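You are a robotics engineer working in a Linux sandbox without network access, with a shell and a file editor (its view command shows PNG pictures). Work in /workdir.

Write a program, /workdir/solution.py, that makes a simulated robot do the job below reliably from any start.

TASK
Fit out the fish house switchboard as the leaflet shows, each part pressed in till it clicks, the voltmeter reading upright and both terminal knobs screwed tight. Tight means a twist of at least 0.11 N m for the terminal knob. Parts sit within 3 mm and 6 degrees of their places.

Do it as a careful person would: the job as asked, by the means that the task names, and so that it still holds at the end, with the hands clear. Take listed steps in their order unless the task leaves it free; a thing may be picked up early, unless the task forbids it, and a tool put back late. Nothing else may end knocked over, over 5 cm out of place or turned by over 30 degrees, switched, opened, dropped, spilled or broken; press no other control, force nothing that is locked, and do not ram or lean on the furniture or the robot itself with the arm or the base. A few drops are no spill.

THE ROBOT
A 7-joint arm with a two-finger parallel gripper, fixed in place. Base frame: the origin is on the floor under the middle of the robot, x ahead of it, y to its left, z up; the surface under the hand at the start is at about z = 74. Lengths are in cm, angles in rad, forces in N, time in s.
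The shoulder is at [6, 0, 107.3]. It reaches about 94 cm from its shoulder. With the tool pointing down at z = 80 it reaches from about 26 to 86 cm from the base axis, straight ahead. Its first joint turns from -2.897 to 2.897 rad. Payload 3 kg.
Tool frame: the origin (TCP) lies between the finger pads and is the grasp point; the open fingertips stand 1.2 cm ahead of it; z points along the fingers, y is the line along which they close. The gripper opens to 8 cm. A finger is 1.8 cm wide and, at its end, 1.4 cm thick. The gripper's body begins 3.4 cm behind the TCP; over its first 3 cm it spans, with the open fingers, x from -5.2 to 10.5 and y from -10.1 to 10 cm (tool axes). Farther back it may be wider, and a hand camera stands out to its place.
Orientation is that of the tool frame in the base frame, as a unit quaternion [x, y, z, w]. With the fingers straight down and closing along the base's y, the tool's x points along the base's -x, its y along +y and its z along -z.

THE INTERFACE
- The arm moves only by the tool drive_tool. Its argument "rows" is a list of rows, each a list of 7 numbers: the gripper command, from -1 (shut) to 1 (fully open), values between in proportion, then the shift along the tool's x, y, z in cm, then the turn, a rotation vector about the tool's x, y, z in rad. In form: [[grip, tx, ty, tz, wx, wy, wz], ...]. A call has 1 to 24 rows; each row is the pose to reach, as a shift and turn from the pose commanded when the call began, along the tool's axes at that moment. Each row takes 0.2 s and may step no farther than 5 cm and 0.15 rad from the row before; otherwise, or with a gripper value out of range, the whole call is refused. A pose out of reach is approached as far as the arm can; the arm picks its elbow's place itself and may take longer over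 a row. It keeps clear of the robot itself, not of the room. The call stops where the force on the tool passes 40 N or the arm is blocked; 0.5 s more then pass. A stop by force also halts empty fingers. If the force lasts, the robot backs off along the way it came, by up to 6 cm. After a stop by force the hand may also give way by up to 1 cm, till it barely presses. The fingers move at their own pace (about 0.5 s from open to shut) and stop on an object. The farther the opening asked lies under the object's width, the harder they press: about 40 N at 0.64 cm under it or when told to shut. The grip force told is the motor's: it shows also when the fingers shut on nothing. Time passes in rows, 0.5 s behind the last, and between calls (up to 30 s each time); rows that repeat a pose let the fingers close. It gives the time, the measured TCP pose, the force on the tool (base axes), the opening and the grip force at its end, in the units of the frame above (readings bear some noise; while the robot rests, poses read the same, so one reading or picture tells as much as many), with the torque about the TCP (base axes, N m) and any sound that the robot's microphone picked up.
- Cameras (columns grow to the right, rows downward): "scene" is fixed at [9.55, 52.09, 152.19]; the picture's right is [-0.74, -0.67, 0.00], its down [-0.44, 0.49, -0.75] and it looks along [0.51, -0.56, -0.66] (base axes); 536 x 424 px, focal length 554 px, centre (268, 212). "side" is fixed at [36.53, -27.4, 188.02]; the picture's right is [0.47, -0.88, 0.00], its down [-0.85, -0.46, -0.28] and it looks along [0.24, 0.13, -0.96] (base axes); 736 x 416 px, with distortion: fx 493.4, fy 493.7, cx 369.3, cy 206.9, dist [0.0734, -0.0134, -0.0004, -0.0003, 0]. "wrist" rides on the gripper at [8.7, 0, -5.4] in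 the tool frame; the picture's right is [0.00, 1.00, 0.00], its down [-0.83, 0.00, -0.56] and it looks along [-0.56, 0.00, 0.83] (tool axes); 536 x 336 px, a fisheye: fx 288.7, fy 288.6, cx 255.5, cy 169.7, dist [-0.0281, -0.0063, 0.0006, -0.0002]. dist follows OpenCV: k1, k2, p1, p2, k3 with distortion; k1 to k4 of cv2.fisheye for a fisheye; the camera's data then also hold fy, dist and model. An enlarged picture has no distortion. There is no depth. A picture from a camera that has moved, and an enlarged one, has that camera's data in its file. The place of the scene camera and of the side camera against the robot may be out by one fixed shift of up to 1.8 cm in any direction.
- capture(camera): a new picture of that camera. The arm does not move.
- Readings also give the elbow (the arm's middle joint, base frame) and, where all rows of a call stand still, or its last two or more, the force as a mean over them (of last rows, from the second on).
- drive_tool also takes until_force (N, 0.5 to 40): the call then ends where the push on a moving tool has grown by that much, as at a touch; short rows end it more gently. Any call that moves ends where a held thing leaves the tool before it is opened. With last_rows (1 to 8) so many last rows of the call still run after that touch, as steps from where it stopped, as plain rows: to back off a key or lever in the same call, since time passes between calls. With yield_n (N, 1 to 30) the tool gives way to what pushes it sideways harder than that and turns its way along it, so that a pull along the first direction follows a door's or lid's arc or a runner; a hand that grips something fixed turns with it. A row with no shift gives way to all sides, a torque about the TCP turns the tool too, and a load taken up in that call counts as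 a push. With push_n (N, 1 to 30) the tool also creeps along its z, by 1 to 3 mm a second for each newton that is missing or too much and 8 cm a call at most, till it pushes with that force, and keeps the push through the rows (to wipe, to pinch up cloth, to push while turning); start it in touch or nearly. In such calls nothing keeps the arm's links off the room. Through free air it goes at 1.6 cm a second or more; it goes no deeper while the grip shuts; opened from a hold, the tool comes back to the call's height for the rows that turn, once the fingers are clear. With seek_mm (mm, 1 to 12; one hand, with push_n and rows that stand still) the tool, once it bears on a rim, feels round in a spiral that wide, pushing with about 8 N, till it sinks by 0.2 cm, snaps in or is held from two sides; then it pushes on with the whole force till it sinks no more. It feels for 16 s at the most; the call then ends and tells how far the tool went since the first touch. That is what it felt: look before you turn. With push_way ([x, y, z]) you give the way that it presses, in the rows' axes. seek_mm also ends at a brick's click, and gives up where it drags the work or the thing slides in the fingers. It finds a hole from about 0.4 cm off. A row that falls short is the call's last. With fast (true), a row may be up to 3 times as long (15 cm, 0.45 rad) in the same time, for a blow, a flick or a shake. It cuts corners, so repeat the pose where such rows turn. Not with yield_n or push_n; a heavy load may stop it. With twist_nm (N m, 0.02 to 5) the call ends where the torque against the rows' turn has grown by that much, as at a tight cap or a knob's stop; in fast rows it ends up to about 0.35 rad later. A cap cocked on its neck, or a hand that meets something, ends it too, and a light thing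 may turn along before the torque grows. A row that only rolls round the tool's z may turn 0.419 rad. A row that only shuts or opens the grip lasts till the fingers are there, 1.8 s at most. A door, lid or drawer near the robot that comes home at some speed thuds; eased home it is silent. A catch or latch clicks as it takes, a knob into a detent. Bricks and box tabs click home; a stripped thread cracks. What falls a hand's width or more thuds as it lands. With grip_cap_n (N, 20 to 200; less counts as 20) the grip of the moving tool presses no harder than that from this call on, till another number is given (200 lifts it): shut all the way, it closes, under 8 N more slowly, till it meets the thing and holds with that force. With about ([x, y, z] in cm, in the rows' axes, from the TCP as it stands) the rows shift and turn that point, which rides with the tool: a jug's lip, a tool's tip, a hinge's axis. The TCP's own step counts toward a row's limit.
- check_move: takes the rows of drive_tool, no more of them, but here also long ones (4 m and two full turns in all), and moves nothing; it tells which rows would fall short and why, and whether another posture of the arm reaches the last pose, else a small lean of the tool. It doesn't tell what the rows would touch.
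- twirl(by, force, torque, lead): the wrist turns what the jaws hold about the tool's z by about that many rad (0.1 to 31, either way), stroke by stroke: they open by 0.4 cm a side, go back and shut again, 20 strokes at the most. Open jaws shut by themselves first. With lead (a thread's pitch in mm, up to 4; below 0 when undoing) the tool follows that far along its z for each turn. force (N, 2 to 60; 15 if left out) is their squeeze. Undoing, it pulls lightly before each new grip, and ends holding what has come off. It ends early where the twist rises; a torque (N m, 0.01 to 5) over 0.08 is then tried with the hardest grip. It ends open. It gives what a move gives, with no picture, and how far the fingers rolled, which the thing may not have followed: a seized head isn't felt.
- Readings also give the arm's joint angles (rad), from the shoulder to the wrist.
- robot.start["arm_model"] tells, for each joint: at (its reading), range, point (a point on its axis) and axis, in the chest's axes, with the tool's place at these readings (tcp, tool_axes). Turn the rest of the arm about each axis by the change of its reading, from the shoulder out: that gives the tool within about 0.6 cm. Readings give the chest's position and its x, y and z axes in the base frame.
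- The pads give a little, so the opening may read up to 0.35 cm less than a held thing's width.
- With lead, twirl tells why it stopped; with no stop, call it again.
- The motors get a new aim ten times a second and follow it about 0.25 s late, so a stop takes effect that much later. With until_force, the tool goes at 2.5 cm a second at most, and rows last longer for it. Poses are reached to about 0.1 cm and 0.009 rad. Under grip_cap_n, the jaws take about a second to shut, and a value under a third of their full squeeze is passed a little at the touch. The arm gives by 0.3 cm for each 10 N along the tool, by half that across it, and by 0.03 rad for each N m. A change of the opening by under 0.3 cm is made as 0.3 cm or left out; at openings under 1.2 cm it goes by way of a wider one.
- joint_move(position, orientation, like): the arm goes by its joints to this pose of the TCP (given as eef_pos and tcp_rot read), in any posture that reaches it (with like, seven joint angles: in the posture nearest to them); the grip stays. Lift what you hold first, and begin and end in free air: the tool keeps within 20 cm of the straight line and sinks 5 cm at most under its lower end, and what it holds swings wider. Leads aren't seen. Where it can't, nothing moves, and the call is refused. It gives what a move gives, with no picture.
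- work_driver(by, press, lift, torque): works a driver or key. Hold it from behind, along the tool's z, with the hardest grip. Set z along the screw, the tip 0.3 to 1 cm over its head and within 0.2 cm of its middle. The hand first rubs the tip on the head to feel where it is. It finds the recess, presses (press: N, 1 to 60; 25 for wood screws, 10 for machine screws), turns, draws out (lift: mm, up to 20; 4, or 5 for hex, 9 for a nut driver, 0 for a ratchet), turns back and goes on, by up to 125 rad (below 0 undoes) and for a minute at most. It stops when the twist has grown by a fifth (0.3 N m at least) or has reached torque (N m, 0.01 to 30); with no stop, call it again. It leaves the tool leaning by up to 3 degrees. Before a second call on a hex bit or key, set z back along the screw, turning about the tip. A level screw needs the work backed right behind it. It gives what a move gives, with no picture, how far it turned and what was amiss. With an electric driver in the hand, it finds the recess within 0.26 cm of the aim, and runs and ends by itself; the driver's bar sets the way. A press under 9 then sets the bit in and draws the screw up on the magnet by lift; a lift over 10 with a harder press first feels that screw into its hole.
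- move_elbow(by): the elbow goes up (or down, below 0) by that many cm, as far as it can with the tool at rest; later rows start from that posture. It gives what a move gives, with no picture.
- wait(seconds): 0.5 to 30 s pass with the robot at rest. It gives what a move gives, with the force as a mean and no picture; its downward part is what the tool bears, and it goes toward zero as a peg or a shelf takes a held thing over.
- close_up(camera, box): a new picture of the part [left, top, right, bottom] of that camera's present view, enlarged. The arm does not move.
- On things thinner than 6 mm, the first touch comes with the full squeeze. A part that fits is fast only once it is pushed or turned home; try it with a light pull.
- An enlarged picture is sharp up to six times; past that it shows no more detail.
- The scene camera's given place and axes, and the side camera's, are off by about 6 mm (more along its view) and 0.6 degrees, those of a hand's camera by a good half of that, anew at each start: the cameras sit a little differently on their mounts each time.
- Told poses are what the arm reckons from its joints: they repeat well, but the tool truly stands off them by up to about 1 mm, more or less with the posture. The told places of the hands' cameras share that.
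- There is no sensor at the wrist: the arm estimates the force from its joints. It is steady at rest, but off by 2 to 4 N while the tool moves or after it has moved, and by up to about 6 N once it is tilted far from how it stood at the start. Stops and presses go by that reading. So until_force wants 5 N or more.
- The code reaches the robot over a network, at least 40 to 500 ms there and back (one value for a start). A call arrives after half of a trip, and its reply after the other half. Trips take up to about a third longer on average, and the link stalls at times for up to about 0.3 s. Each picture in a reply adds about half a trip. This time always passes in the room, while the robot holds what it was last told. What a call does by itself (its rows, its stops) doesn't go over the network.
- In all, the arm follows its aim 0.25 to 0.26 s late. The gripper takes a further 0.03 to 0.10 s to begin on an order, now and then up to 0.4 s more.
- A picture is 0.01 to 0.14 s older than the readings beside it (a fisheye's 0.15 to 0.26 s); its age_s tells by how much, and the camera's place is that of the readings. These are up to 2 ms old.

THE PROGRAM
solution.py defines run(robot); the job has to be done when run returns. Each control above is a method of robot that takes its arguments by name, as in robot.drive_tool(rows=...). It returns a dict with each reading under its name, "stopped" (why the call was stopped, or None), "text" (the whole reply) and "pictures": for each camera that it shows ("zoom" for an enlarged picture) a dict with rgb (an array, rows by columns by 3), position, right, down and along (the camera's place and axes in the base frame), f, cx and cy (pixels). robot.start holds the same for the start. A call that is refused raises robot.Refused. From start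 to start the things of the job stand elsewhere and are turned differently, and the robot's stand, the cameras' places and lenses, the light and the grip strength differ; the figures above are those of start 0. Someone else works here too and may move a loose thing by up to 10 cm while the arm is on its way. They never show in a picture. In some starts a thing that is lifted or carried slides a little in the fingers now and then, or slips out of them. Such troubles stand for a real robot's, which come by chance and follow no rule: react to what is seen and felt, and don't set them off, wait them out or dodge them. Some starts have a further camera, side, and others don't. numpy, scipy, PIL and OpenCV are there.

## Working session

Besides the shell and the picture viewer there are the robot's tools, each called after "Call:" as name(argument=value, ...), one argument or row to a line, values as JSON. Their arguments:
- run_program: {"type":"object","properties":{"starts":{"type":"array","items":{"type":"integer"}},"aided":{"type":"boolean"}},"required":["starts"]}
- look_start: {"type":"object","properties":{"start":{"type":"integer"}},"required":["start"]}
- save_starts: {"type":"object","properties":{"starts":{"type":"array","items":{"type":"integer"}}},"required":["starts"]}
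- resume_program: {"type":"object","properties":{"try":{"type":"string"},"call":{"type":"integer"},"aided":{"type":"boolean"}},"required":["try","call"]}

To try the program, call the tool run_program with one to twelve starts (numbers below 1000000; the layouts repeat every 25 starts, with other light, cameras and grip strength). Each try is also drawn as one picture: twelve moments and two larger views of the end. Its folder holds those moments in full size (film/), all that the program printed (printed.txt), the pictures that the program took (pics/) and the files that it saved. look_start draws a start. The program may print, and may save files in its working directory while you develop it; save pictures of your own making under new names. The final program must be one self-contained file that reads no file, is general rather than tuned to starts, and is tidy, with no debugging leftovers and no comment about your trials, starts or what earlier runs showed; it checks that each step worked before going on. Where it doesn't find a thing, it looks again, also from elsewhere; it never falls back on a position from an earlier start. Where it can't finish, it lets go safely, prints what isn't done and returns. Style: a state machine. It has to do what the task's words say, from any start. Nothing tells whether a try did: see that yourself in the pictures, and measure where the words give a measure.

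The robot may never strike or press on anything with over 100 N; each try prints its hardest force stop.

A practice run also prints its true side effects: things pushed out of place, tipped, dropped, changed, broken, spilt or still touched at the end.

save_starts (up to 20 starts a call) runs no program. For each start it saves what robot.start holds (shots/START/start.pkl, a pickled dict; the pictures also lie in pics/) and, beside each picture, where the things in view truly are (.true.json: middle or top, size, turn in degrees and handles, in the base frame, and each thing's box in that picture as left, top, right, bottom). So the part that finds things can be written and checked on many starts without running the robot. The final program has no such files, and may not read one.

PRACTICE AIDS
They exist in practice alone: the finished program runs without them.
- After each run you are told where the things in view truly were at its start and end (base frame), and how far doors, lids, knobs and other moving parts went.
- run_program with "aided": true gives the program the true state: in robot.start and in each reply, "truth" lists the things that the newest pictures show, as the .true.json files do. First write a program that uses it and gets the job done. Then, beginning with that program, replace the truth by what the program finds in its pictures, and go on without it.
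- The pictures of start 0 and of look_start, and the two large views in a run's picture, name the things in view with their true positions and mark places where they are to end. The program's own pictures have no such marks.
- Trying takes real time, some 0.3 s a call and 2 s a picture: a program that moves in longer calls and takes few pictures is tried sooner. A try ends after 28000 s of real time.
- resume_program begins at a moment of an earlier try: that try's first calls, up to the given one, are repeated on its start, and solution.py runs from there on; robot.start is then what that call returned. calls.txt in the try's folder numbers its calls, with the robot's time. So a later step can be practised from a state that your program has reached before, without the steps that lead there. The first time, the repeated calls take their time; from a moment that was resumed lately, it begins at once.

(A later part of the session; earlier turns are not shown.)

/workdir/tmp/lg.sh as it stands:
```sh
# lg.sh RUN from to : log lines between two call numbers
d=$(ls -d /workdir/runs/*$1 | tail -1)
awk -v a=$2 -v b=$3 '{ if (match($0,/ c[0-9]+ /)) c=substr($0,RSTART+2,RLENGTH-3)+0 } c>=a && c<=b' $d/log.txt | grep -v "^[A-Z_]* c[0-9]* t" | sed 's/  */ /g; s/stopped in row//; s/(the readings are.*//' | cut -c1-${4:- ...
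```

Call:
run_program(
  starts=[136,137,138,139,140,141,142,143,144,145,146,147],
)

```text
start 136: the program ran to its end; ended at 1381 s after 873 calls; force stops 0; side effects: none; picture: runs/048_start136/film.png
truly, at the start (base frame, cm): flat fuse middle [77.4, -35.1, 74.2], turned 28.0 degrees; flat fuse middle [50.4, 4.8, 74.2], turned 2.0 degrees; flat fuse middle [48.9, 12.2, 74.2], turned -8.0 degrees; flat fuse middle [78.3, -1.7, 74.2], turned -136.0 degrees; flat fuse middle [49.4, -8.9, 74.2], turned 79.0 degrees; flat fuse middle [68.8, -21.0, 74.2], turned -15.0 degrees; fuse cover middle [66.5, -31.6, 75.2], turned 71.0 degrees; cube relay middle [55.9, 40.8, 75.4], turned -45.0 degrees; cube relay middle [60.0, 23.4, 75.4], turned -79.0 degrees; rocker switch middle [71.9, 41.4, 75.2], turned 165.0 degrees; rocker switch middle [66.0, 23.0, 75.2], turned 82.0 degrees; rocker switch middle [41.5, 14.8, 75.2], turned 76.0 degrees; voltmeter middle [87.3, 31.9, 75.8], turned -79.0 degrees; usb charger middle [77.9, 15.7, 75.8], turned -56.0 degrees; power outlet middle [77.2, 8.9, 75.8], turned -126.0 degrees; dome lamp middle [80.3, 30.2, 75.7], turned -22.0 degrees
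truly, at the end (base frame, cm): flat fuse middle [63.6, -10.1, 79.9], turned -90.0 degrees; flat fuse middle [63.6, -12.6, 79.9], turned -90.0 degrees; flat fuse middle [58.4, -12.5, 79.9], turned -90.0 degrees; flat fuse middle [61.0, -12.6, 79.9], turned -90.0 degrees; flat fuse middle [58.4, -10.1, 79.9], turned -90.0 degrees; flat fuse middle [61.0, -10.0, 80.0], turned -90.0 degrees; fuse cover middle [61.0, -11.3, 80.0], turned 90.0 degrees; cube relay middle [64.0, 3.8, 80.3], turned -90.0 degrees; cube relay middle [64.0, 9.5, 80.3], turned -90.0 degrees; rocker switch middle [58.0, 9.5, 78.1], turned 90.0 degrees; rocker switch middle [58.0, 3.8, 78.1], turned 90.0 degrees; rocker switch middle [58.0, -1.9, 78.1], turned 90.0 degrees; voltmeter middle [69.8, 9.5, 77.7], turned -89.0 degrees; usb charger middle [69.8, 3.8, 77.7], turned -90.0 degrees; power outlet middle [69.8, -1.9, 77.7], turned -125.0 degrees; dome lamp middle [64.0, -1.9, 78.2], turned -45.0 degrees
3[1]3[2]3[3]3[4]3[5]3[6]1[7]1[8]2[9]2[10]1[11]1[12]2[13]2[14]2[15]3[16]3[17]2[18]
calls 873 pics 111 t 1381.0 cpu 64 real 1781

start 137: the program ran to its end; ended at 1570 s after 900 calls; force stops 0; side effects: none; picture: runs/048_start137/film.png
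truly, at the start (base frame, cm): flat fuse middle [58.4, -20.3, 74.2], turned 125.0 degrees; flat fuse middle [68.3, -20.4, 74.2], turned 102.0 degrees; flat fuse middle [79.5, -9.4, 74.2], turned 114.0 degrees; flat fuse middle [48.9, -42.0, 74.2], turned 46.0 degrees; flat fuse middle [46.9, -9.3, 74.2], turned -109.0 degrees; flat fuse middle [74.4, -37.9, 74.2], turned -73.0 degrees; fuse cover middle [71.7, -28.3, 75.2], turned -165.0 degrees; cube relay middle [43.0, 7.6, 75.4], turned -40.0 degrees; cube relay middle [51.9, 8.4, 75.4], turned -89.0 degrees; rocker switch middle [37.4, 22.9, 75.2], turned -34.0 degrees; rocker switch middle [63.5, 29.4, 75.2], turned 150.0 degrees; rocker switch middle [44.9, 0.1, 75.2], turned -115.0 degrees; voltmeter middle [90.1, 27.5, 75.8], turned 91.0 degrees; usb charger middle [62.5, 18.8, 75.8], turned 3.0 degrees; power outlet middle [78.2, -3.2, 75.8], turned 154.0 degrees; dome lamp middle [68.3, 41.4, 75.7], turned 101.0 degrees
truly, at the end (base frame, cm): flat fuse middle [61.0, -12.6, 79.9], turned -90.0 degrees; flat fuse middle [63.6, -12.6, 79.9], turned -90.0 degrees; flat fuse middle [58.4, -12.6, 79.9], turned -90.0 degrees; flat fuse middle [63.6, -10.1, 79.9], turned -90.0 degrees; flat fuse middle [58.4, -10.1, 79.9], turned -90.0 degrees; flat fuse middle [61.0, -10.1, 79.9], turned -90.0 degrees; fuse cover middle [61.0, -11.3, 80.0], turned -90.0 degrees; cube relay middle [64.0, 9.5, 80.3], turned -90.0 degrees; cube relay middle [64.0, 3.8, 80.3], turned -90.0 degrees; rocker switch middle [58.0, 9.5, 78.1], turned -90.0 degrees; rocker switch middle [58.0, 3.8, 78.1], turned 90.0 degrees; rocker switch middle [58.0, -1.9, 78.1], turned -90.0 degrees; voltmeter middle [69.8, 9.5, 77.7], turned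 -90.0 degrees; usb charger middle [69.8, 3.8, 77.7], turned -90.0 degrees; power outlet middle [69.8, -1.9, 77.7], turned 154.0 degrees; dome lamp middle [64.0, -1.9, 78.2], turned 41.0 degrees
3[1]3[2]2[3]3[4]3[5]3[6]1[7]1[8]1CARRY>RECOVER@457 RECOVER>SURVEY@457 2SET_DOWN>SURVEY@496 1[9]2[10]1[11]1[12]2[13]2[14]3[15]2[16]2[17]3[18]
calls 900 pics 114 t 1569.4 cpu 63 real 1957

start 138: the program ran to its end; ended at 1405 s after 894 calls; force stops 0; side effects: none; picture: runs/048_start138/film.png
truly, at the start (base frame, cm): flat fuse middle [69.3, -12.6, 74.2], turned 155.0 degrees; flat fuse middle [51.1, -2.3, 74.2], turned 66.0 degrees; flat fuse middle [56.2, 8.0, 74.2], turned 60.0 degrees; flat fuse middle [75.6, -21.3, 74.2], turned -88.0 degrees; flat fuse middle [52.8, -19.1, 74.2], turned -20.0 degrees; flat fuse middle [51.9, -10.4, 74.2], turned -52.0 degrees; fuse cover middle [80.9, -9.4, 75.2], turned -126.0 degrees; cube relay middle [53.1, 58.1, 75.4], turned -55.0 degrees; cube relay middle [49.1, 43.5, 75.4], turned 22.0 degrees; rocker switch middle [50.0, 5.9, 75.2], turned 1.0 degrees; rocker switch middle [44.0, 14.6, 75.2], turned -125.0 degrees; rocker switch middle [54.2, 20.7, 75.2], turned 129.0 degrees; voltmeter middle [69.4, 35.8, 75.8], turned -102.0 degrees; usb charger middle [47.1, 50.9, 75.8], turned 124.0 degrees; power outlet middle [76.0, 43.5, 75.8], turned 27.0 degrees; dome lamp middle [51.5, 36.1, 75.7], turned -20.0 degrees
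truly, at the end (base frame, cm): flat fuse middle [68.6, 5.0, 79.9], turned -90.0 degrees; flat fuse middle [63.4, 5.0, 79.9], turned -90.0 degrees; flat fuse middle [63.4, 2.5, 79.9], turned -90.0 degrees; flat fuse middle [66.0, 2.5, 79.9], turned -90.0 degrees; flat fuse middle [68.6, 2.5, 79.9], turned -90.0 degrees; flat fuse middle [66.0, 5.0, 79.9], turned -90.0 degrees; fuse cover middle [66.0, 3.7, 80.0], turned -90.0 degrees; cube relay middle [69.0, 18.8, 80.3], turned -90.0 degrees; cube relay middle [69.0, 24.5, 80.3], turned 90.0 degrees; rocker switch middle [63.0, 24.5, 78.1], turned -90.0 degrees; rocker switch middle [63.0, 18.8, 78.1], turned -90.0 degrees; rocker switch middle [63.0, 13.1, 78.1], turned 90.0 degrees; voltmeter middle [74.8, 24.5, 77.7], turned -90.0 degrees; usb charger middle [74.8, 18.8, 77.7], turned 90.0 degrees; power outlet middle [74.8, 13.1, 77.7], turned 30.0 degrees; dome lamp middle [69.0, 13.1, 78.2], turned -59.0 degrees
3[1]2[2]2[3]3[4]3[5]3[6]1[7]2[8]1[9]1[10]1[11]2[12]3[13]3[14]3[15]3[16]2[17]3[18]
calls 894 pics 100 t 1404.6 cpu 55 real 1760

start 139: the program ran to its end; ended at 1453 s after 903 calls; force stops 0; side effects: none; picture: runs/048_start139/film.png
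truly, at the start (base frame, cm): flat fuse middle [78.6, 13.8, 74.2], turned -66.0 degrees; flat fuse middle [35.7, -11.3, 74.2], turned 147.0 degrees; flat fuse middle [37.9, 4.0, 74.2], turned 101.0 degrees; flat fuse middle [77.7, 8.0, 74.2], turned -34.0 degrees; flat fuse middle [62.5, -8.8, 74.2], turned 2.0 degrees; flat fuse middle [78.6, -15.2, 74.2], turned 121.0 degrees; fuse cover middle [68.6, -27.5, 75.2], turned -121.0 degrees; cube relay middle [39.6, 16.9, 75.4], turned 150.0 degrees; cube relay middle [46.7, 31.7, 75.4], turned -111.0 degrees; rocker switch middle [50.4, 41.1, 75.2], turned -35.0 degrees; rocker switch middle [77.3, 46.9, 75.2], turned -179.0 degrees; rocker switch middle [58.6, 37.0, 75.2], turned -81.0 degrees; voltmeter middle [66.7, 33.5, 75.8], turned 90.0 degrees; usb charger middle [53.7, 51.3, 75.8], turned 16.0 degrees; power outlet middle [74.0, 52.5, 75.8], turned -16.0 degrees; dome lamp middle [77.5, 31.0, 75.7], turned -33.0 degrees
truly, at the end (base frame, cm): flat fuse middle [61.0, 2.5, 79.9], turned -90.0 degrees; flat fuse middle [63.6, 2.5, 79.9], turned -90.0 degrees; flat fuse middle [58.4, 2.5, 79.9], turned -90.0 degrees; flat fuse middle [63.6, 4.9, 79.9], turned -90.0 degrees; flat fuse middle [58.4, 5.0, 79.9], turned -90.0 degrees; flat fuse middle [61.0, 4.9, 79.9], turned -90.0 degrees; fuse cover middle [61.0, 3.7, 80.0], turned -90.0 degrees; cube relay middle [64.0, 24.6, 80.4], turned 90.0 degrees; cube relay middle [64.0, 18.8, 80.4], turned 90.0 degrees; rocker switch middle [58.0, 24.5, 78.1], turned -90.0 degrees; rocker switch middle [58.0, 18.8, 78.1], turned 90.0 degrees; rocker switch middle [58.0, 13.1, 78.1], turned -90.0 degrees; voltmeter middle [69.8, 24.5, 77.7], turned -89.0 degrees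; usb charger middle [69.8, 18.8, 77.7], turned -90.0 degrees; power outlet middle [69.8, 13.1, 77.7], turned -12.0 degrees; dome lamp middle [64.0, 13.1, 78.2], turned -56.0 degrees
GRASP>SURVEY@65 3[1]2[2]3[3]3[4]3[5]3[6]1[7]2[8]1[9]1[10]1[11]2[12]4[13]2[14]3[15]2[16]3[17]2[18]
calls 902 pics 104 t 1453.0 cpu 50 real 1869

start 140: the program ran to its end; ended at 1612 s after 987 calls; force stops 1, the hardest at 40 N; side effects: none; picture: runs/048_start140/film.png
truly, at the start (base frame, cm): flat fuse middle [68.7, -13.7, 74.2], turned 15.0 degrees; flat fuse middle [89.2, 4.4, 74.2], turned 12.0 degrees; flat fuse middle [50.6, 17.7, 74.2], turned -84.0 degrees; flat fuse middle [71.9, -4.2, 74.2], turned 91.0 degrees; flat fuse middle [51.7, 7.0, 74.2], turned -97.0 degrees; flat fuse middle [73.5, -10.6, 74.2], turned -32.0 degrees; fuse cover middle [84.1, -9.5, 75.2], turned 75.0 degrees; cube relay middle [62.0, 43.4, 75.4], turned 167.0 degrees; cube relay middle [55.7, 43.8, 75.4], turned -29.0 degrees; rocker switch middle [51.8, 35.4, 75.2], turned -169.0 degrees; rocker switch middle [42.2, 43.7, 75.2], turned 34.0 degrees; rocker switch middle [57.3, 66.7, 75.2], turned -28.0 degrees; voltmeter middle [83.2, 10.5, 75.8], turned -38.0 degrees; usb charger middle [83.0, 36.1, 75.8], turned 117.0 degrees; power outlet middle [69.0, 51.1, 75.8], turned -133.0 degrees; dome lamp middle [66.8, 63.2, 75.7], turned -46.0 degrees
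truly, at the end (base frame, cm): flat fuse middle [68.6, 14.9, 79.9], turned -90.0 degrees; flat fuse middle [63.4, 15.0, 79.9], turned -90.0 degrees; flat fuse middle [66.0, 14.9, 79.9], turned -90.0 degrees; flat fuse middle [66.0, 12.5, 79.9], turned -90.0 degrees; flat fuse middle [68.6, 12.5, 79.9], turned -90.0 degrees; flat fuse middle [63.4, 12.5, 79.9], turned -90.0 degrees; fuse cover middle [66.0, 13.7, 80.0], turned 90.0 degrees; cube relay middle [69.0, 28.8, 80.3], turned 90.0 degrees; cube relay middle [69.0, 34.5, 80.3], turned -90.0 degrees; rocker switch middle [63.0, 34.5, 78.1], turned 90.0 degrees; rocker switch middle [63.0, 28.8, 78.1], turned -90.0 degrees; rocker switch middle [63.0, 23.1, 78.1], turned -90.0 degrees; voltmeter middle [74.8, 34.5, 77.7], turned -90.0 degrees; usb charger middle [74.8, 28.8, 77.7], turned 90.0 degrees; power outlet middle [74.8, 23.1, 77.7], turned -178.0 degrees; dome lamp middle [69.0, 23.1, 78.2], turned -147.0 degrees
3[1]3[2]3[3]3[4]2CARRY>PUT_BACK@313 1CARRY>PUT_BACK@315 1CARRY>PUT_BACK@317 1CARRY>PUT_BACK@319 1CARRY>PUT_BACK@321 1CARRY>PUT_BACK@323 1CARRY>PUT_BACK@325 1CARRY>PUT_BACK@327 1CARRY>PUT_BACK@329 1CARRY>PUT_BACK@331 1CARRY>PUT_BACK@333 3[5]3[6]1[7]1INSERT>PUT_BACK@491 2[8]1[9]1[10]2[11]2[12]3[13]2[14]3[15]3[16]3[17]3[18]
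calls 987 pics 104 t 1612.3 cpu 58 real 2005

start 141: the program ran to its end; ended at 1434 s after 954 calls; force stops 0; side effects: none; picture: runs/048_start141/film.png
truly, at the start (base frame, cm): flat fuse middle [43.9, -3.1, 74.2], turned 56.0 degrees; flat fuse middle [80.4, -2.4, 74.2], turned -128.0 degrees; flat fuse middle [49.6, -8.7, 74.2], turned -139.0 degrees; flat fuse middle [82.8, -38.3, 74.2], turned 162.0 degrees; flat fuse middle [65.2, -28.6, 74.2], turned -74.0 degrees; fuse cover middle [74.2, -27.7, 75.2], turned 115.0 degrees; cube relay middle [61.0, 29.4, 75.4], turned 124.0 degrees; cube relay middle [84.4, 34.9, 75.4], turned 59.0 degrees; rocker switch middle [86.4, 25.9, 75.2], turned 106.0 degrees; rocker switch middle [68.3, 25.1, 75.2], turned 1.0 degrees; rocker switch middle [69.7, 32.4, 75.2], turned 73.0 degrees; voltmeter middle [37.4, 34.5, 75.8], turned 156.0 degrees; usb charger middle [48.7, 10.0, 75.8], turned -64.0 degrees; power outlet middle [66.8, 38.4, 75.8], turned 39.0 degrees; dome lamp middle [79.0, 14.8, 75.7], turned 123.0 degrees; terminal knob middle [80.4, -18.6, 74.9], turned -90.0 degrees
truly, at the end (base frame, cm): flat fuse middle [63.6, -10.1, 79.9], turned -90.0 degrees; flat fuse middle [63.6, -12.5, 79.9], turned -90.0 degrees; flat fuse middle [58.4, -12.6, 79.9], turned -90.0 degrees; flat fuse middle [58.4, -10.1, 79.9], turned -90.0 degrees; flat fuse middle [61.0, -10.1, 80.0], turned -90.0 degrees; fuse cover middle [61.0, -11.3, 80.0], turned 90.0 degrees; cube relay middle [64.0, 9.5, 80.3], turned 90.0 degrees; cube relay middle [64.0, 3.8, 80.3], turned 90.0 degrees; rocker switch middle [58.0, 9.5, 78.1], turned 90.0 degrees; rocker switch middle [58.0, 3.8, 78.1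], turned -90.0 degrees; rocker switch middle [58.0, -1.9, 78.1], turned 90.0 degrees; voltmeter middle [69.8, 9.5, 77.7], turned -90.0 degrees; usb charger middle [69.8, 3.8, 77.7], turned -90.0 degrees; power outlet middle [69.8, -1.9, 77.7], turned -4.0 degrees; dome lamp middle [64.0, -1.9, 78.2], turned 145.0 degrees; terminal knob middle [70.2, -8.8, 79.9], turned -86.0 degrees
3[1]3[2]3[3]3[4]3[5]3[6]1[7]1[8]2[9]1[10]2[11]1[12]3[13]2[14]2[15]3[16]3[17]2[18]
calls 954 pics 129 t 1434.3 cpu 72 real 1796

start 142: the program ran to its end; ended at 1460 s after 873 calls; force stops 0; side effects: none; picture: runs/048_start142/film.png
truly, at the start (base frame, cm): flat fuse middle [39.3, -45.1, 74.2], turned 70.0 degrees; flat fuse middle [43.5, 0.4, 74.2], turned 16.0 degrees; flat fuse middle [77.5, -20.8, 74.2], turned 110.0 degrees; flat fuse middle [69.1, -37.2, 74.2], turned -171.0 degrees; flat fuse middle [61.2, -37.5, 74.2], turned 156.0 degrees; flat fuse middle [63.4, -51.4, 74.2], turned -35.0 degrees; fuse cover middle [78.8, -41.3, 75.2], turned 101.0 degrees; cube relay middle [59.3, 10.6, 75.4], turned -151.0 degrees; cube relay middle [49.6, -17.3, 75.4], turned -135.0 degrees; rocker switch middle [53.8, 19.1, 75.2], turned -134.0 degrees; rocker switch middle [39.0, 12.3, 75.2], turned 28.0 degrees; rocker switch middle [56.8, 33.0, 75.2], turned 13.0 degrees; voltmeter middle [82.6, 22.1, 75.8], turned 30.0 degrees; usb charger middle [30.6, 12.1, 75.8], turned -93.0 degrees; power outlet middle [69.6, 11.4, 75.8], turned -81.0 degrees; dome lamp middle [61.4, 21.8, 75.7], turned -134.0 degrees
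truly, at the end (base frame, cm): flat fuse middle [63.6, -20.1, 79.9], turned 90.0 degrees; flat fuse middle [58.4, -20.1, 79.9], turned 90.0 degrees; flat fuse middle [58.4, -22.6, 79.9], turned 90.0 degrees; flat fuse middle [61.0, -22.6, 79.9], turned 90.0 degrees; flat fuse middle [63.6, -22.6, 79.9], turned 90.0 degrees; flat fuse middle [61.0, -20.1, 79.9], turned 90.0 degrees; fuse cover middle [61.0, -21.3, 80.0], turned 90.0 degrees; cube relay middle [64.0, -0.5, 80.4], turned -90.0 degrees; cube relay middle [64.0, -6.2, 80.3], turned -90.0 degrees; rocker switch middle [58.0, -0.5, 78.1], turned -90.0 degrees; rocker switch middle [58.0, -6.2, 78.1], turned -90.0 degrees; rocker switch middle [58.0, -11.9, 78.1], turned -90.0 degrees; voltmeter middle [69.8, -0.5, 77.7], turned -90.0 degrees; usb charger middle [69.8, -6.2, 77.7], turned -90.0 degrees; power outlet middle [69.8, -11.9, 77.7], turned -124.0 degrees; dome lamp middle [64.0, -11.9, 78.2], turned -140.0 degrees
2[1]3[2]3[3]3[4]3[5]3[6]2[7]2[8]1[9]1[10]2[11]1[12]2[13]2[14]3[15]2[16]3[17]3[18]
calls 873 pics 102 t 1460.3 cpu 51 real 1769

start 143: the program ran to its end; ended at 1398 s after 908 calls; force stops 1, the hardest at 40 N; side effects: none; picture: runs/048_start143/film.png
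truly, at the start (base frame, cm): flat fuse middle [44.7, -3.3, 74.2], turned -135.0 degrees; flat fuse middle [64.9, -23.1, 74.2], turned -114.0 degrees; flat fuse middle [43.7, -19.4, 74.2], turned 89.0 degrees; flat fuse middle [75.5, -30.0, 74.2], turned 100.0 degrees; flat fuse middle [79.8, -20.3, 74.2], turned -134.0 degrees; flat fuse middle [77.1, -9.9, 74.2], turned -95.0 degrees; fuse cover middle [66.1, -43.6, 75.2], turned 106.0 degrees; cube relay middle [79.1, -4.2, 75.4], turned 41.0 degrees; cube relay middle [39.6, 30.4, 75.4], turned 7.0 degrees; rocker switch middle [47.1, 19.4, 75.2], turned -158.0 degrees; rocker switch middle [53.6, 26.8, 75.2], turned -37.0 degrees; rocker switch middle [83.9, 34.0, 75.2], turned -152.0 degrees; voltmeter middle [73.2, 33.7, 75.8], turned -93.0 degrees; usb charger middle [55.1, 20.1, 75.8], turned -81.0 degrees; power outlet middle [80.4, 15.0, 75.8], turned 20.0 degrees; dome lamp middle [73.5, 22.6, 75.7], turned 128.0 degrees
truly, at the end (base frame, cm): flat fuse middle [61.0, -12.6, 79.9], turned -90.0 degrees; flat fuse middle [63.6, -12.6, 79.9], turned -90.0 degrees; flat fuse middle [61.0, -10.1, 79.9], turned -90.0 degrees; flat fuse middle [63.6, -10.1, 79.9], turned -90.0 degrees; flat fuse middle [58.4, -10.1, 79.9], turned -90.0 degrees; flat fuse middle [58.4, -12.6, 79.9], turned -90.0 degrees; fuse cover middle [61.0, -11.3, 80.0], turned 90.0 degrees; cube relay middle [64.0, 3.8, 80.3], turned -90.0 degrees; cube relay middle [64.0, 9.6, 80.3], turned -90.0 degrees; rocker switch middle [58.0, 9.5, 78.1], turned 90.0 degrees; rocker switch middle [58.0, 3.8, 78.1], turned -90.0 degrees; rocker switch middle [58.0, -1.9, 78.1], turned 90.0 degrees; voltmeter middle [69.8, 9.5, 77.7],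 turned -90.0 degrees; usb charger middle [69.8, 3.8, 77.7], turned -90.0 degrees; power outlet middle [69.8, -1.9, 77.7], turned 19.0 degrees; dome lamp middle [64.0, -1.9, 78.2], turned 122.0 degrees
3[1]3[2]2[3]3[4]3[5]4[6]1[7]2[8]1[9]1[10]1[11]1[12]3[13]3[14]3[15]3[16]2[17]3[18]
calls 908 pics 108 t 1398.4 cpu 58 real 1776

start 144: the program ran to its end; ended at 1550 s after 897 calls; force stops 0; side effects: none; picture: runs/048_start144/film.png
truly, at the start (base frame, cm): flat fuse middle [55.6, 28.8, 74.2], turned 60.0 degrees; flat fuse middle [71.3, 4.1, 74.2], turned -53.0 degrees; flat fuse middle [68.1, -3.8, 74.2], turned 109.0 degrees; flat fuse middle [48.4, -11.9, 74.2], turned -23.0 degrees; flat fuse middle [50.3, 26.2, 74.2], turned 33.0 degrees; flat fuse middle [50.0, 20.1, 74.2], turned 61.0 degrees; fuse cover middle [84.3, 4.8, 75.2], turned -34.0 degrees; cube relay middle [40.4, 40.1, 75.4], turned 121.0 degrees; cube relay middle [46.3, 64.3, 75.4], turned -129.0 degrees; rocker switch middle [57.4, 47.1, 75.2], turned 109.0 degrees; rocker switch middle [48.0, 56.2, 75.2], turned 63.0 degrees; rocker switch middle [57.1, 23.5, 75.2], turned 165.0 degrees; voltmeter middle [85.0, 32.1, 75.8], turned 23.0 degrees; usb charger middle [73.0, 51.1, 75.8], turned -140.0 degrees; power outlet middle [60.0, 66.9, 75.8], turned -151.0 degrees; dome lamp middle [63.1, 54.8, 75.7], turned 90.0 degrees
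truly, at the end (base frame, cm): flat fuse middle [66.0, 17.5, 79.9], turned -90.0 degrees; flat fuse middle [63.4, 20.0, 79.9], turned -90.0 degrees; flat fuse middle [66.0, 20.0, 79.9], turned -90.0 degrees; flat fuse middle [68.6, 20.0, 79.9], turned -90.0 degrees; flat fuse middle [68.6, 17.5, 79.9], turned -90.0 degrees; flat fuse middle [63.4, 17.5, 79.9], turned -90.0 degrees; fuse cover middle [66.0, 18.7, 80.0], turned -90.0 degrees; cube relay middle [69.0, 39.5, 80.3], turned 90.0 degrees; cube relay middle [69.0, 33.8, 80.3], turned 90.0 degrees; rocker switch middle [63.0, 39.5, 78.1], turned 90.0 degrees; rocker switch middle [63.0, 33.8, 78.1], turned 90.0 degrees; rocker switch middle [63.0, 28.1, 78.1], turned -90.0 degrees; voltmeter middle [74.8, 39.5, 77.7], turned -90.0 degrees; usb charger middle [74.8, 33.8, 77.7], turned -90.0 degrees; power outlet middle [74.8, 28.1, 77.7], turned -154.0 degrees; dome lamp middle [69.0, 28.1, 78.2], turned -143.0 degrees
2[1]GRASP>SURVEY@102 2[2]3[3]3[4]3[5]3[6]1[7]1[8]1[9]2[10]2[11]2[12]2[13]2[14]3[15]3[16]3[17]3[18]
calls 897 pics 102 t 1549.3 cpu 55 real 1893

start 145: the program ran to its end; ended at 1559 s after 928 calls; force stops 2, the hardest at 40 N; side effects: none; picture: runs/048_start145/film.png
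truly, at the start (base frame, cm): flat fuse middle [81.2, 10.1, 74.2], turned -8.0 degrees; flat fuse middle [78.7, 4.9, 74.2], turned 20.0 degrees; flat fuse middle [45.6, -1.3, 74.2], turned 10.0 degrees; flat fuse middle [47.2, 18.4, 74.2], turned 141.0 degrees; flat fuse middle [52.9, 10.6, 74.2], turned 95.0 degrees; flat fuse middle [83.8, 24.0, 74.2], turned 4.0 degrees; fuse cover middle [77.2, -21.5, 75.2], turned 35.0 degrees; cube relay middle [58.6, 60.5, 75.4], turned -81.0 degrees; cube relay middle [82.9, 33.2, 75.4], turned -3.0 degrees; rocker switch middle [51.9, 24.2, 75.2], turned -82.0 degrees; rocker switch middle [65.2, 56.8, 75.2], turned 24.0 degrees; rocker switch middle [59.0, 66.0, 75.2], turned -111.0 degrees; voltmeter middle [44.0, 29.6, 75.8], turned -25.0 degrees; usb charger middle [56.9, 41.6, 75.8], turned -126.0 degrees; power outlet middle [57.1, 48.2, 75.8], turned -109.0 degrees; dome lamp middle [73.3, 45.5, 75.7], turned 155.0 degrees
truly, at the end (base frame, cm): flat fuse middle [66.0, 12.5, 79.9], turned -90.0 degrees; flat fuse middle [68.6, 12.5, 79.9], turned -90.0 degrees; flat fuse middle [66.0, 15.0, 79.9], turned -90.0 degrees; flat fuse middle [68.6, 15.0, 79.9], turned -90.0 degrees; flat fuse middle [63.4, 15.0, 79.9], turned -90.0 degrees; flat fuse middle [63.4, 12.5, 79.9], turned -90.0 degrees; fuse cover middle [66.0, 13.7, 80.0], turned 90.0 degrees; cube relay middle [69.0, 34.5, 80.3], turned -90.0 degrees; cube relay middle [69.0, 28.8, 80.3], turned -90.0 degrees; rocker switch middle [63.0, 34.5, 78.1], turned -90.0 degrees; rocker switch middle [63.0, 28.8, 78.1], turned 90.0 degrees; rocker switch middle [63.0, 23.1, 78.1], turned -90.0 degrees; voltmeter middle [74.8, 34.5, 77.7], turned -90.0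 degrees; usb charger middle [74.8, 28.8, 77.7], turned -90.0 degrees; power outlet middle [74.8, 23.1, 77.7], turned -147.0 degrees; dome lamp middle [69.0, 23.1, 78.2], turned 116.0 degrees
3[1]3[2]3[3]3[4]3[5]3[6]1[7]2[8]APPROACH>SURVEY@492 1[9]1[10]1[11]1[12]3[13]3[14]3[15]3[16]2[17]3[18]
calls 928 pics 104 t 1559.3 cpu 59 real 1882

start 146: the program ran to its end; ended at 1597 s after 922 calls; force stops 0; side effects: none; picture: runs/048_start146/film.png
truly, at the start (base frame, cm): flat fuse middle [48.0, 4.8, 74.2], turned 165.0 degrees; flat fuse middle [70.7, -22.7, 74.2], turned 121.0 degrees; flat fuse middle [65.1, -13.3, 74.2], turned 22.0 degrees; flat fuse middle [43.0, -25.6, 74.2], turned 105.0 degrees; flat fuse middle [76.9, -33.9, 74.2], turned -132.0 degrees; flat fuse middle [71.8, -16.1, 74.2], turned 117.0 degrees; fuse cover middle [45.3, -5.6, 75.2], turned -151.0 degrees; cube relay middle [66.6, 29.4, 75.4], turned 31.0 degrees; cube relay middle [66.1, 41.4, 75.4], turned 155.0 degrees; rocker switch middle [50.4, 43.9, 75.2], turned -118.0 degrees; rocker switch middle [47.4, 12.9, 75.2], turned -82.0 degrees; rocker switch middle [52.7, 19.8, 75.2], turned -77.0 degrees; voltmeter middle [78.9, 45.1, 75.8], turned -133.0 degrees; usb charger middle [60.0, 52.1, 75.8], turned -145.0 degrees; power outlet middle [52.1, 28.5, 75.8], turned 67.0 degrees; dome lamp middle [43.2, 34.3, 75.7], turned -101.0 degrees
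truly, at the end (base frame, cm): flat fuse middle [61.0, -2.5, 79.9], turned -90.0 degrees; flat fuse middle [63.6, -2.6, 79.9], turned -90.0 degrees; flat fuse middle [61.0, -0.1, 79.9], turned -90.0 degrees; flat fuse middle [63.6, -0.1, 79.9], turned -90.0 degrees; flat fuse middle [58.4, 0.0, 79.9], turned -90.0 degrees; flat fuse middle [58.4, -2.6, 79.9], turned -90.0 degrees; fuse cover middle [61.0, -1.3, 80.0], turned -90.0 degrees; cube relay middle [64.0, 13.8, 80.4], turned -90.0 degrees; cube relay middle [64.0, 19.5, 80.4], turned 90.0 degrees; rocker switch middle [58.0, 19.5, 78.1], turned 90.0 degrees; rocker switch middle [58.0, 13.8, 78.1], turned -90.0 degrees; rocker switch middle [58.0, 8.1, 78.1], turned -90.0 degrees; voltmeter middle [69.8, 19.5, 77.7], turned -90.0 degrees; usb charger middle [69.8, 13.8, 77.7], turned -90.0 degrees; power outlet middle [69.8, 8.1, 77.7], turned 29.0 degrees; dome lamp middle [64.0, 8.1, 78.2], turned -138.0 degrees
3[1]3[2]3[3]3[4]3[5]3[6]2[7]1[8]2[9]2[10]1[11]1[12]2[13]2[14]3[15]2[16]2CARRY>RECOVER@813 RECOVER>SURVEY@813 2[17]3[18]
calls 922 pics 104 t 1597.3 cpu 55 real 1957

start 147: the program ran to its end; ended at 1555 s after 891 calls; force stops 2, the hardest at 40 N; side effects: none; picture: runs/048_start147/film.png
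truly, at the start (base frame, cm): flat fuse middle [43.6, -22.0, 74.2], turned -35.0 degrees; flat fuse middle [60.3, -30.6, 74.2], turned 152.0 degrees; flat fuse middle [43.8, -13.2, 74.2], turned -10.0 degrees; flat fuse middle [70.0, -24.0, 74.2], turned 109.0 degrees; flat fuse middle [82.2, -25.0, 74.2], turned -114.0 degrees; flat fuse middle [72.0, -18.0, 74.2], turned -27.0 degrees; fuse cover middle [35.2, -3.4, 75.2], turned 179.0 degrees; cube relay middle [48.7, 36.0, 75.4], turned 26.0 degrees; cube relay middle [79.7, 25.2, 75.4], turned -21.0 degrees; rocker switch middle [49.7, 11.4, 75.2], turned 97.0 degrees; rocker switch middle [58.4, 41.3, 75.2], turned 173.0 degrees; rocker switch middle [48.6, 0.3, 75.2], turned -167.0 degrees; voltmeter middle [85.2, 36.9, 75.8], turned -41.0 degrees; usb charger middle [67.4, 39.5, 75.8], turned -61.0 degrees; power outlet middle [73.6, 30.5, 75.8], turned -149.0 degrees; dome lamp middle [80.0, 11.1, 75.7], turned -45.0 degrees
truly, at the end (base frame, cm): flat fuse middle [63.6, -0.1, 79.9], turned -90.0 degrees; flat fuse middle [63.6, -2.6, 79.9], turned -90.0 degrees; flat fuse middle [58.4, -2.5, 79.9], turned -90.0 degrees; flat fuse middle [61.0, -2.6, 79.9], turned -90.0 degrees; flat fuse middle [58.4, -0.1, 79.9], turned -90.0 degrees; flat fuse middle [61.0, -0.1, 79.9], turned -90.0 degrees; fuse cover middle [61.0, -1.3, 80.0], turned -90.0 degrees; cube relay middle [64.0, 19.5, 80.3], turned -90.0 degrees; cube relay middle [64.0, 13.8, 80.3], turned -90.0 degrees; rocker switch middle [58.0, 19.5, 78.1], turned 90.0 degrees; rocker switch middle [58.0, 13.8, 78.1], turned 90.0 degrees; rocker switch middle [58.0, 8.1, 78.1], turned 90.0 degrees; voltmeter middle [69.8, 19.5, 77.7], turned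 -90.0 degrees; usb charger middle [69.8, 13.8, 77.7], turned -90.0 degrees; power outlet middle [69.8, 8.1, 77.7], turned -157.0 degrees; dome lamp middle [64.0, 8.1, 78.2], turned -74.0 degrees
2[1]3[2]3[3]3[4]3[5]3[6]2[7]1[8]1[9]2[10]1[11]1[12]3[13]3[14]3[15]3[16]2[17]3[18]
calls 891 pics 101 t 1554.7 cpu 50 real 1878
```

```bash
cd /workdir && sh tmp/lg.sh 048_start140 300 345
```

```text
 c300 t398 rows 1 at [ 55.99 -21.03 75.42] err [0. 0. 0.] 0.1 F [-2.1 0.4 1.4] w 3.28 
 c301 t398 rows 1 at [ 56.01 -21.03 78.12] err [ 0.02 0. -0.03] 0.1 F [-0.8 0. 0.6] w 3.28 
 >> 4 yellow fuse [ 55.95 -20.98 74.19] sl89 y-48 -> rack [58.09 -8.09 75.73] tilt 50 width 1.88
 c302 t399 rows 1 at [ 55.95 -21.06 82.13] err [-0.04 -0.03 -0.02] 0.2 F [-1.2 0.5 0.2] w 3.28 
 c303 t401 swing at [ 56.27 -21.35 82.2 ] err [-0.03 0.03 0.05] q [-0.5 0.6 -0. 1.9 0.4 1.1 -0.7] dq 0.00 w 3.28 
 c304 t403 swing at [ 56.58 -21.75 82.12] err [-0.03 -0.03 -0.03] q [-0.5 0.9 -0. 1.4 0.3 1.7 0.2] dq 0.01 w 3.28 
 c305 t404 rows 1 at [ 56.61 -21.71 80.62] err [-0. 0.01 0.01] 0.1 F [-1.8 2. -0.1] w 3.28 
 c307 look v53 [ 55.95 -20.98 74.19] 2.8596323032349593
 look_again yellow fuse [ 55.95 -20.98 74.19] sl89 y-48 -> yellow fuse [ 56. -21.02 74.19] sl89 y-49 1.00
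 c308 t406 rows 1 at [ 56.69 -21.78 80.64] err [ 0.04 -0.01 0.03] 0.2 F [-1.4 2.2 -0.3] w 3.28 
 c309 t409 rows 5u at [ 56.66 -21.74 75.69] err [0.01 0.03 0.03] 0.1 F [-2.2 1.4 -0.6] w 3.28 
 c310 t410 rows 2 at [ 56.7 -21.78 75.43] err [ 0.05 -0.01 0.22] 0.1 F [-3.8 2.1 5.3] w 3.25 
 c311 t411 rows 1 at [ 56.7 -21.78 75.43] err [ 0.05 -0.01 -0.02] 0.2 F [-2.2 1.5 0.5] w 3.28 
 c312 t412 rows 1 at [ 56.71 -21.78 75.43] err [ 0.06 -0.01 -0.02] 0.2 F [-2. 1.5 0.1] w 1.79 
 c313 t413 rows 2 at [ 56.62 -21.69 81.28] err [-0.03 0.08 -0.03] 0.2 F [-1. 1.3 -1.4] w 1.79 
 NO ROUTE to [59.29 -8.1 79.73]
 c314 t414 rows 1 at [ 56.64 -21.75 83.79] err [-0.01 0.02 -0.02] 0.2 F [-1. 0.1 -1.1] w 1.79 
 c315 t415 rows 1 at [ 56.64 -21.74 86.28] err [-0.01 0.03 -0.03] 0.2 F [-1.3 1.8 0.1] w 1.79 
 NO ROUTE to [ 64.63 -17.76 81.31]
 c316 t416 rows 1 at [ 56.66 -21.75 88.8 ] err [ 0.01 0.02 -0.01] 0.2 F [-0.5 1.5 -1.8] w 1.79 
 c317 t417 rows 1 at [ 56.64 -21.74 91.39] err [-0.01 0.03 0.08] 0.3 F [-0.8 0.1 -0.9] w 1.79 
 NO ROUTE to [ 64.63 -17.76 81.31]
 c318 t418 rows 1 at [ 56.63 -21.71 93.82] err [-0.02 0.06 0.01] 0.1 F [-2.8 -0.2 -1.3] w 1.79 
 c319 t419 rows 1 at [ 56.62 -21.7 96.3 ] err [-0.03 0.07 -0.01] 0.3 F [-2.1 0.1 -1.7] w 1.79 
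 NO ROUTE to [ 64.63 -17.76 81.31]
 c320 t421 rows 1 at [ 56.62 -21.7 98.8 ] err [-0.03 0.07 -0.01] 0.3 F [-1.2 0.8 -1.2] w 1.79 
 c321 t422 rows 1 at [ 56.7 -21.71 101.39] err [0.05 0.06 0.08] 0.2 F [-1.1 0.8 -1.5] w 1.79 
 NO ROUTE to [ 64.63 -17.76 81.31]
 c322 t423 rows 1 at [ 56.65 -21.72 103.91] err [0. 0.05 0.1 ] 0.2 F [-1.5 1.4 -1.1] w 1.79 
 c323 t424 rows 1 at [ 56.66 -21.73 106.4 ] err [0.01 0.04 0.09] 0.2 F [-0.5 0.2 -0.5] w 1.79 
 NO ROUTE to [ 64.63 -17.76 81.31]
 c324 t425 rows 1 at [ 56.68 -21.75 108.91] err [0.03 0.02 0.1 ] 0.2 F [-1.7 1.1 0.2] w 1.79 
 c325 t426 rows 1 at [ 56.68 -21.76 111.38] err [0.03 0.01 0.07] 0.2 F [-1.1 0.5 -1.2] w 1.79 
 NO ROUTE to [ 64.63 -17.76 81.31]
 c326 t427 rows 1 at [ 56.68 -21.7 113.85] err [0.03 0.07 0.04] 0.2 F [-2.1 1. -1.5] w 1.79 
 c327 t428 rows 1 at [ 56.65 -21.75 116.44] err [0. 0.02 0.13] 0.3 F [-2.6 1.3 -0.5] w 1.79 
 NO ROUTE to [ 64.63 -17.76 81.31]
 c328 t429 rows 1 at [ 56.59 -21.7 118.92] err [-0.06 0.07 0.11] 0.2 F [-2.4 0.5 -1.1] w 1.79 
 c329 t430 rows 1 at [ 56.68 -21.73 121.46] err [0.03 0.04 0.15] 0.3 F [-1.5 1.1 -0.9] w 1.79 
 NO ROUTE to [ 64.63 -17.76 81.31]
 c330 t432 rows 1 at [ 56.57 -21.71 122.16] err [-0.08 0.06 -1.65] 0.1 F [-2.1 0.7 -0.8] w 1.79 
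 c331 t433 rows 1 at [ 56.51 -21.59 122.39] err [-0.14 0.18 -3.92] 0.2 F [-1.9 1.5 -0.8] w 1.79 
 NO ROUTE to [ 64.63 -17.76 81.31]
 c332 t434 rows 1 at [ 56.37 -21.57 122.6 ] err [-0.28 0.2 -6.21] 0.1 F [-2.1 1.1 0. ] w 1.79 
 c333 t435 rows 1 at [ 56.32 -21.48 122.92] err [-0.33 0.29 -8.39] 0.1 F [-2.7 0.7 -0.4] w 1.79 
 NO ROUTE to [ 64.63 -17.76 81.31]
 c334 t437 rows 1 at [ 56.19 -21.37 123.17] err [ -0.46 0.4 -10.64] 0.2 F [-2.8 0. -1.3] w 1.79 
 c335 t438 rows 1 at [ 56.19 -21.34 123.32] err [ -0.46 0.43 -12.99] 0.1 F [-2.5 1.2 -1.9] w 1.79 
 c336 t440 swing at [ 64.67 -17.75 81.31] err [0.04 0.01 0. ] q [-0.4 1.1 0. 1. 0.3 1.8 0.4] dq 0.01 w 1.79 
 c337 t443 rows 6u at [ 64.63 -17.77 75.69] err [-0. -0.01 -0.02] 0.1 F [-1. 0.8 1.3] w 1.79 
 c338 t444 rows 3 at [ 64.68 -17.78 75.59] err [ 0.05 -0.02 0.43] 0.2 F [-3.5 1.7 10.6] w 1.79 M [-0.19 -0.18 0.14] 
 c339 t445 rows 1 at [ 64.69 -17.79 75.6 ] err [ 0.01 -0.01 0.01] 0.1 F [-0.9 1.2 1.4] w 1.79 
 c340 t446 rows 1 at [ 64.69 -17.79 75.59] err [ 0.01 -0.01 0. ] 0.1 F [-0.8 1.1 1.2] w 3.2 
 c341 t447 rows 1 at [ 64.69 -17.77 78.28] err [ 0.01 0.01 -0.04] 0.2 F [-0.5 1.2 -1.4] w 3.2 
 >> 4 yellow fuse [ 63.95 -16.97 74.19] sl89 y-49 -> rack [61.69 -8.1 75.73] tilt 50 width 1.88
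 c342 t448 rows 1 at [ 64.69 -17.76 80.33] err [0.01 0.02 0.01] 0.1 F [-0.9 1.7 -1.6] w 3.2 
 c343 t449 swing at [ 64.66 -17.7 80.63] err [0.06 0.02 0.02] q [-0.4 1.1 0. 1. 0.3 1.8 0.4] dq 0.01 w 3.2 
 c345 look v54 [ 63.95 -16.97 74.19] 2.8596323032349593
 look_again yellow fuse [ 63.95 -16.97 74.19] sl89 y-49 -> yellow fuse [ 63.96 -17.02 74.19] sl89 y-49 1.00
```

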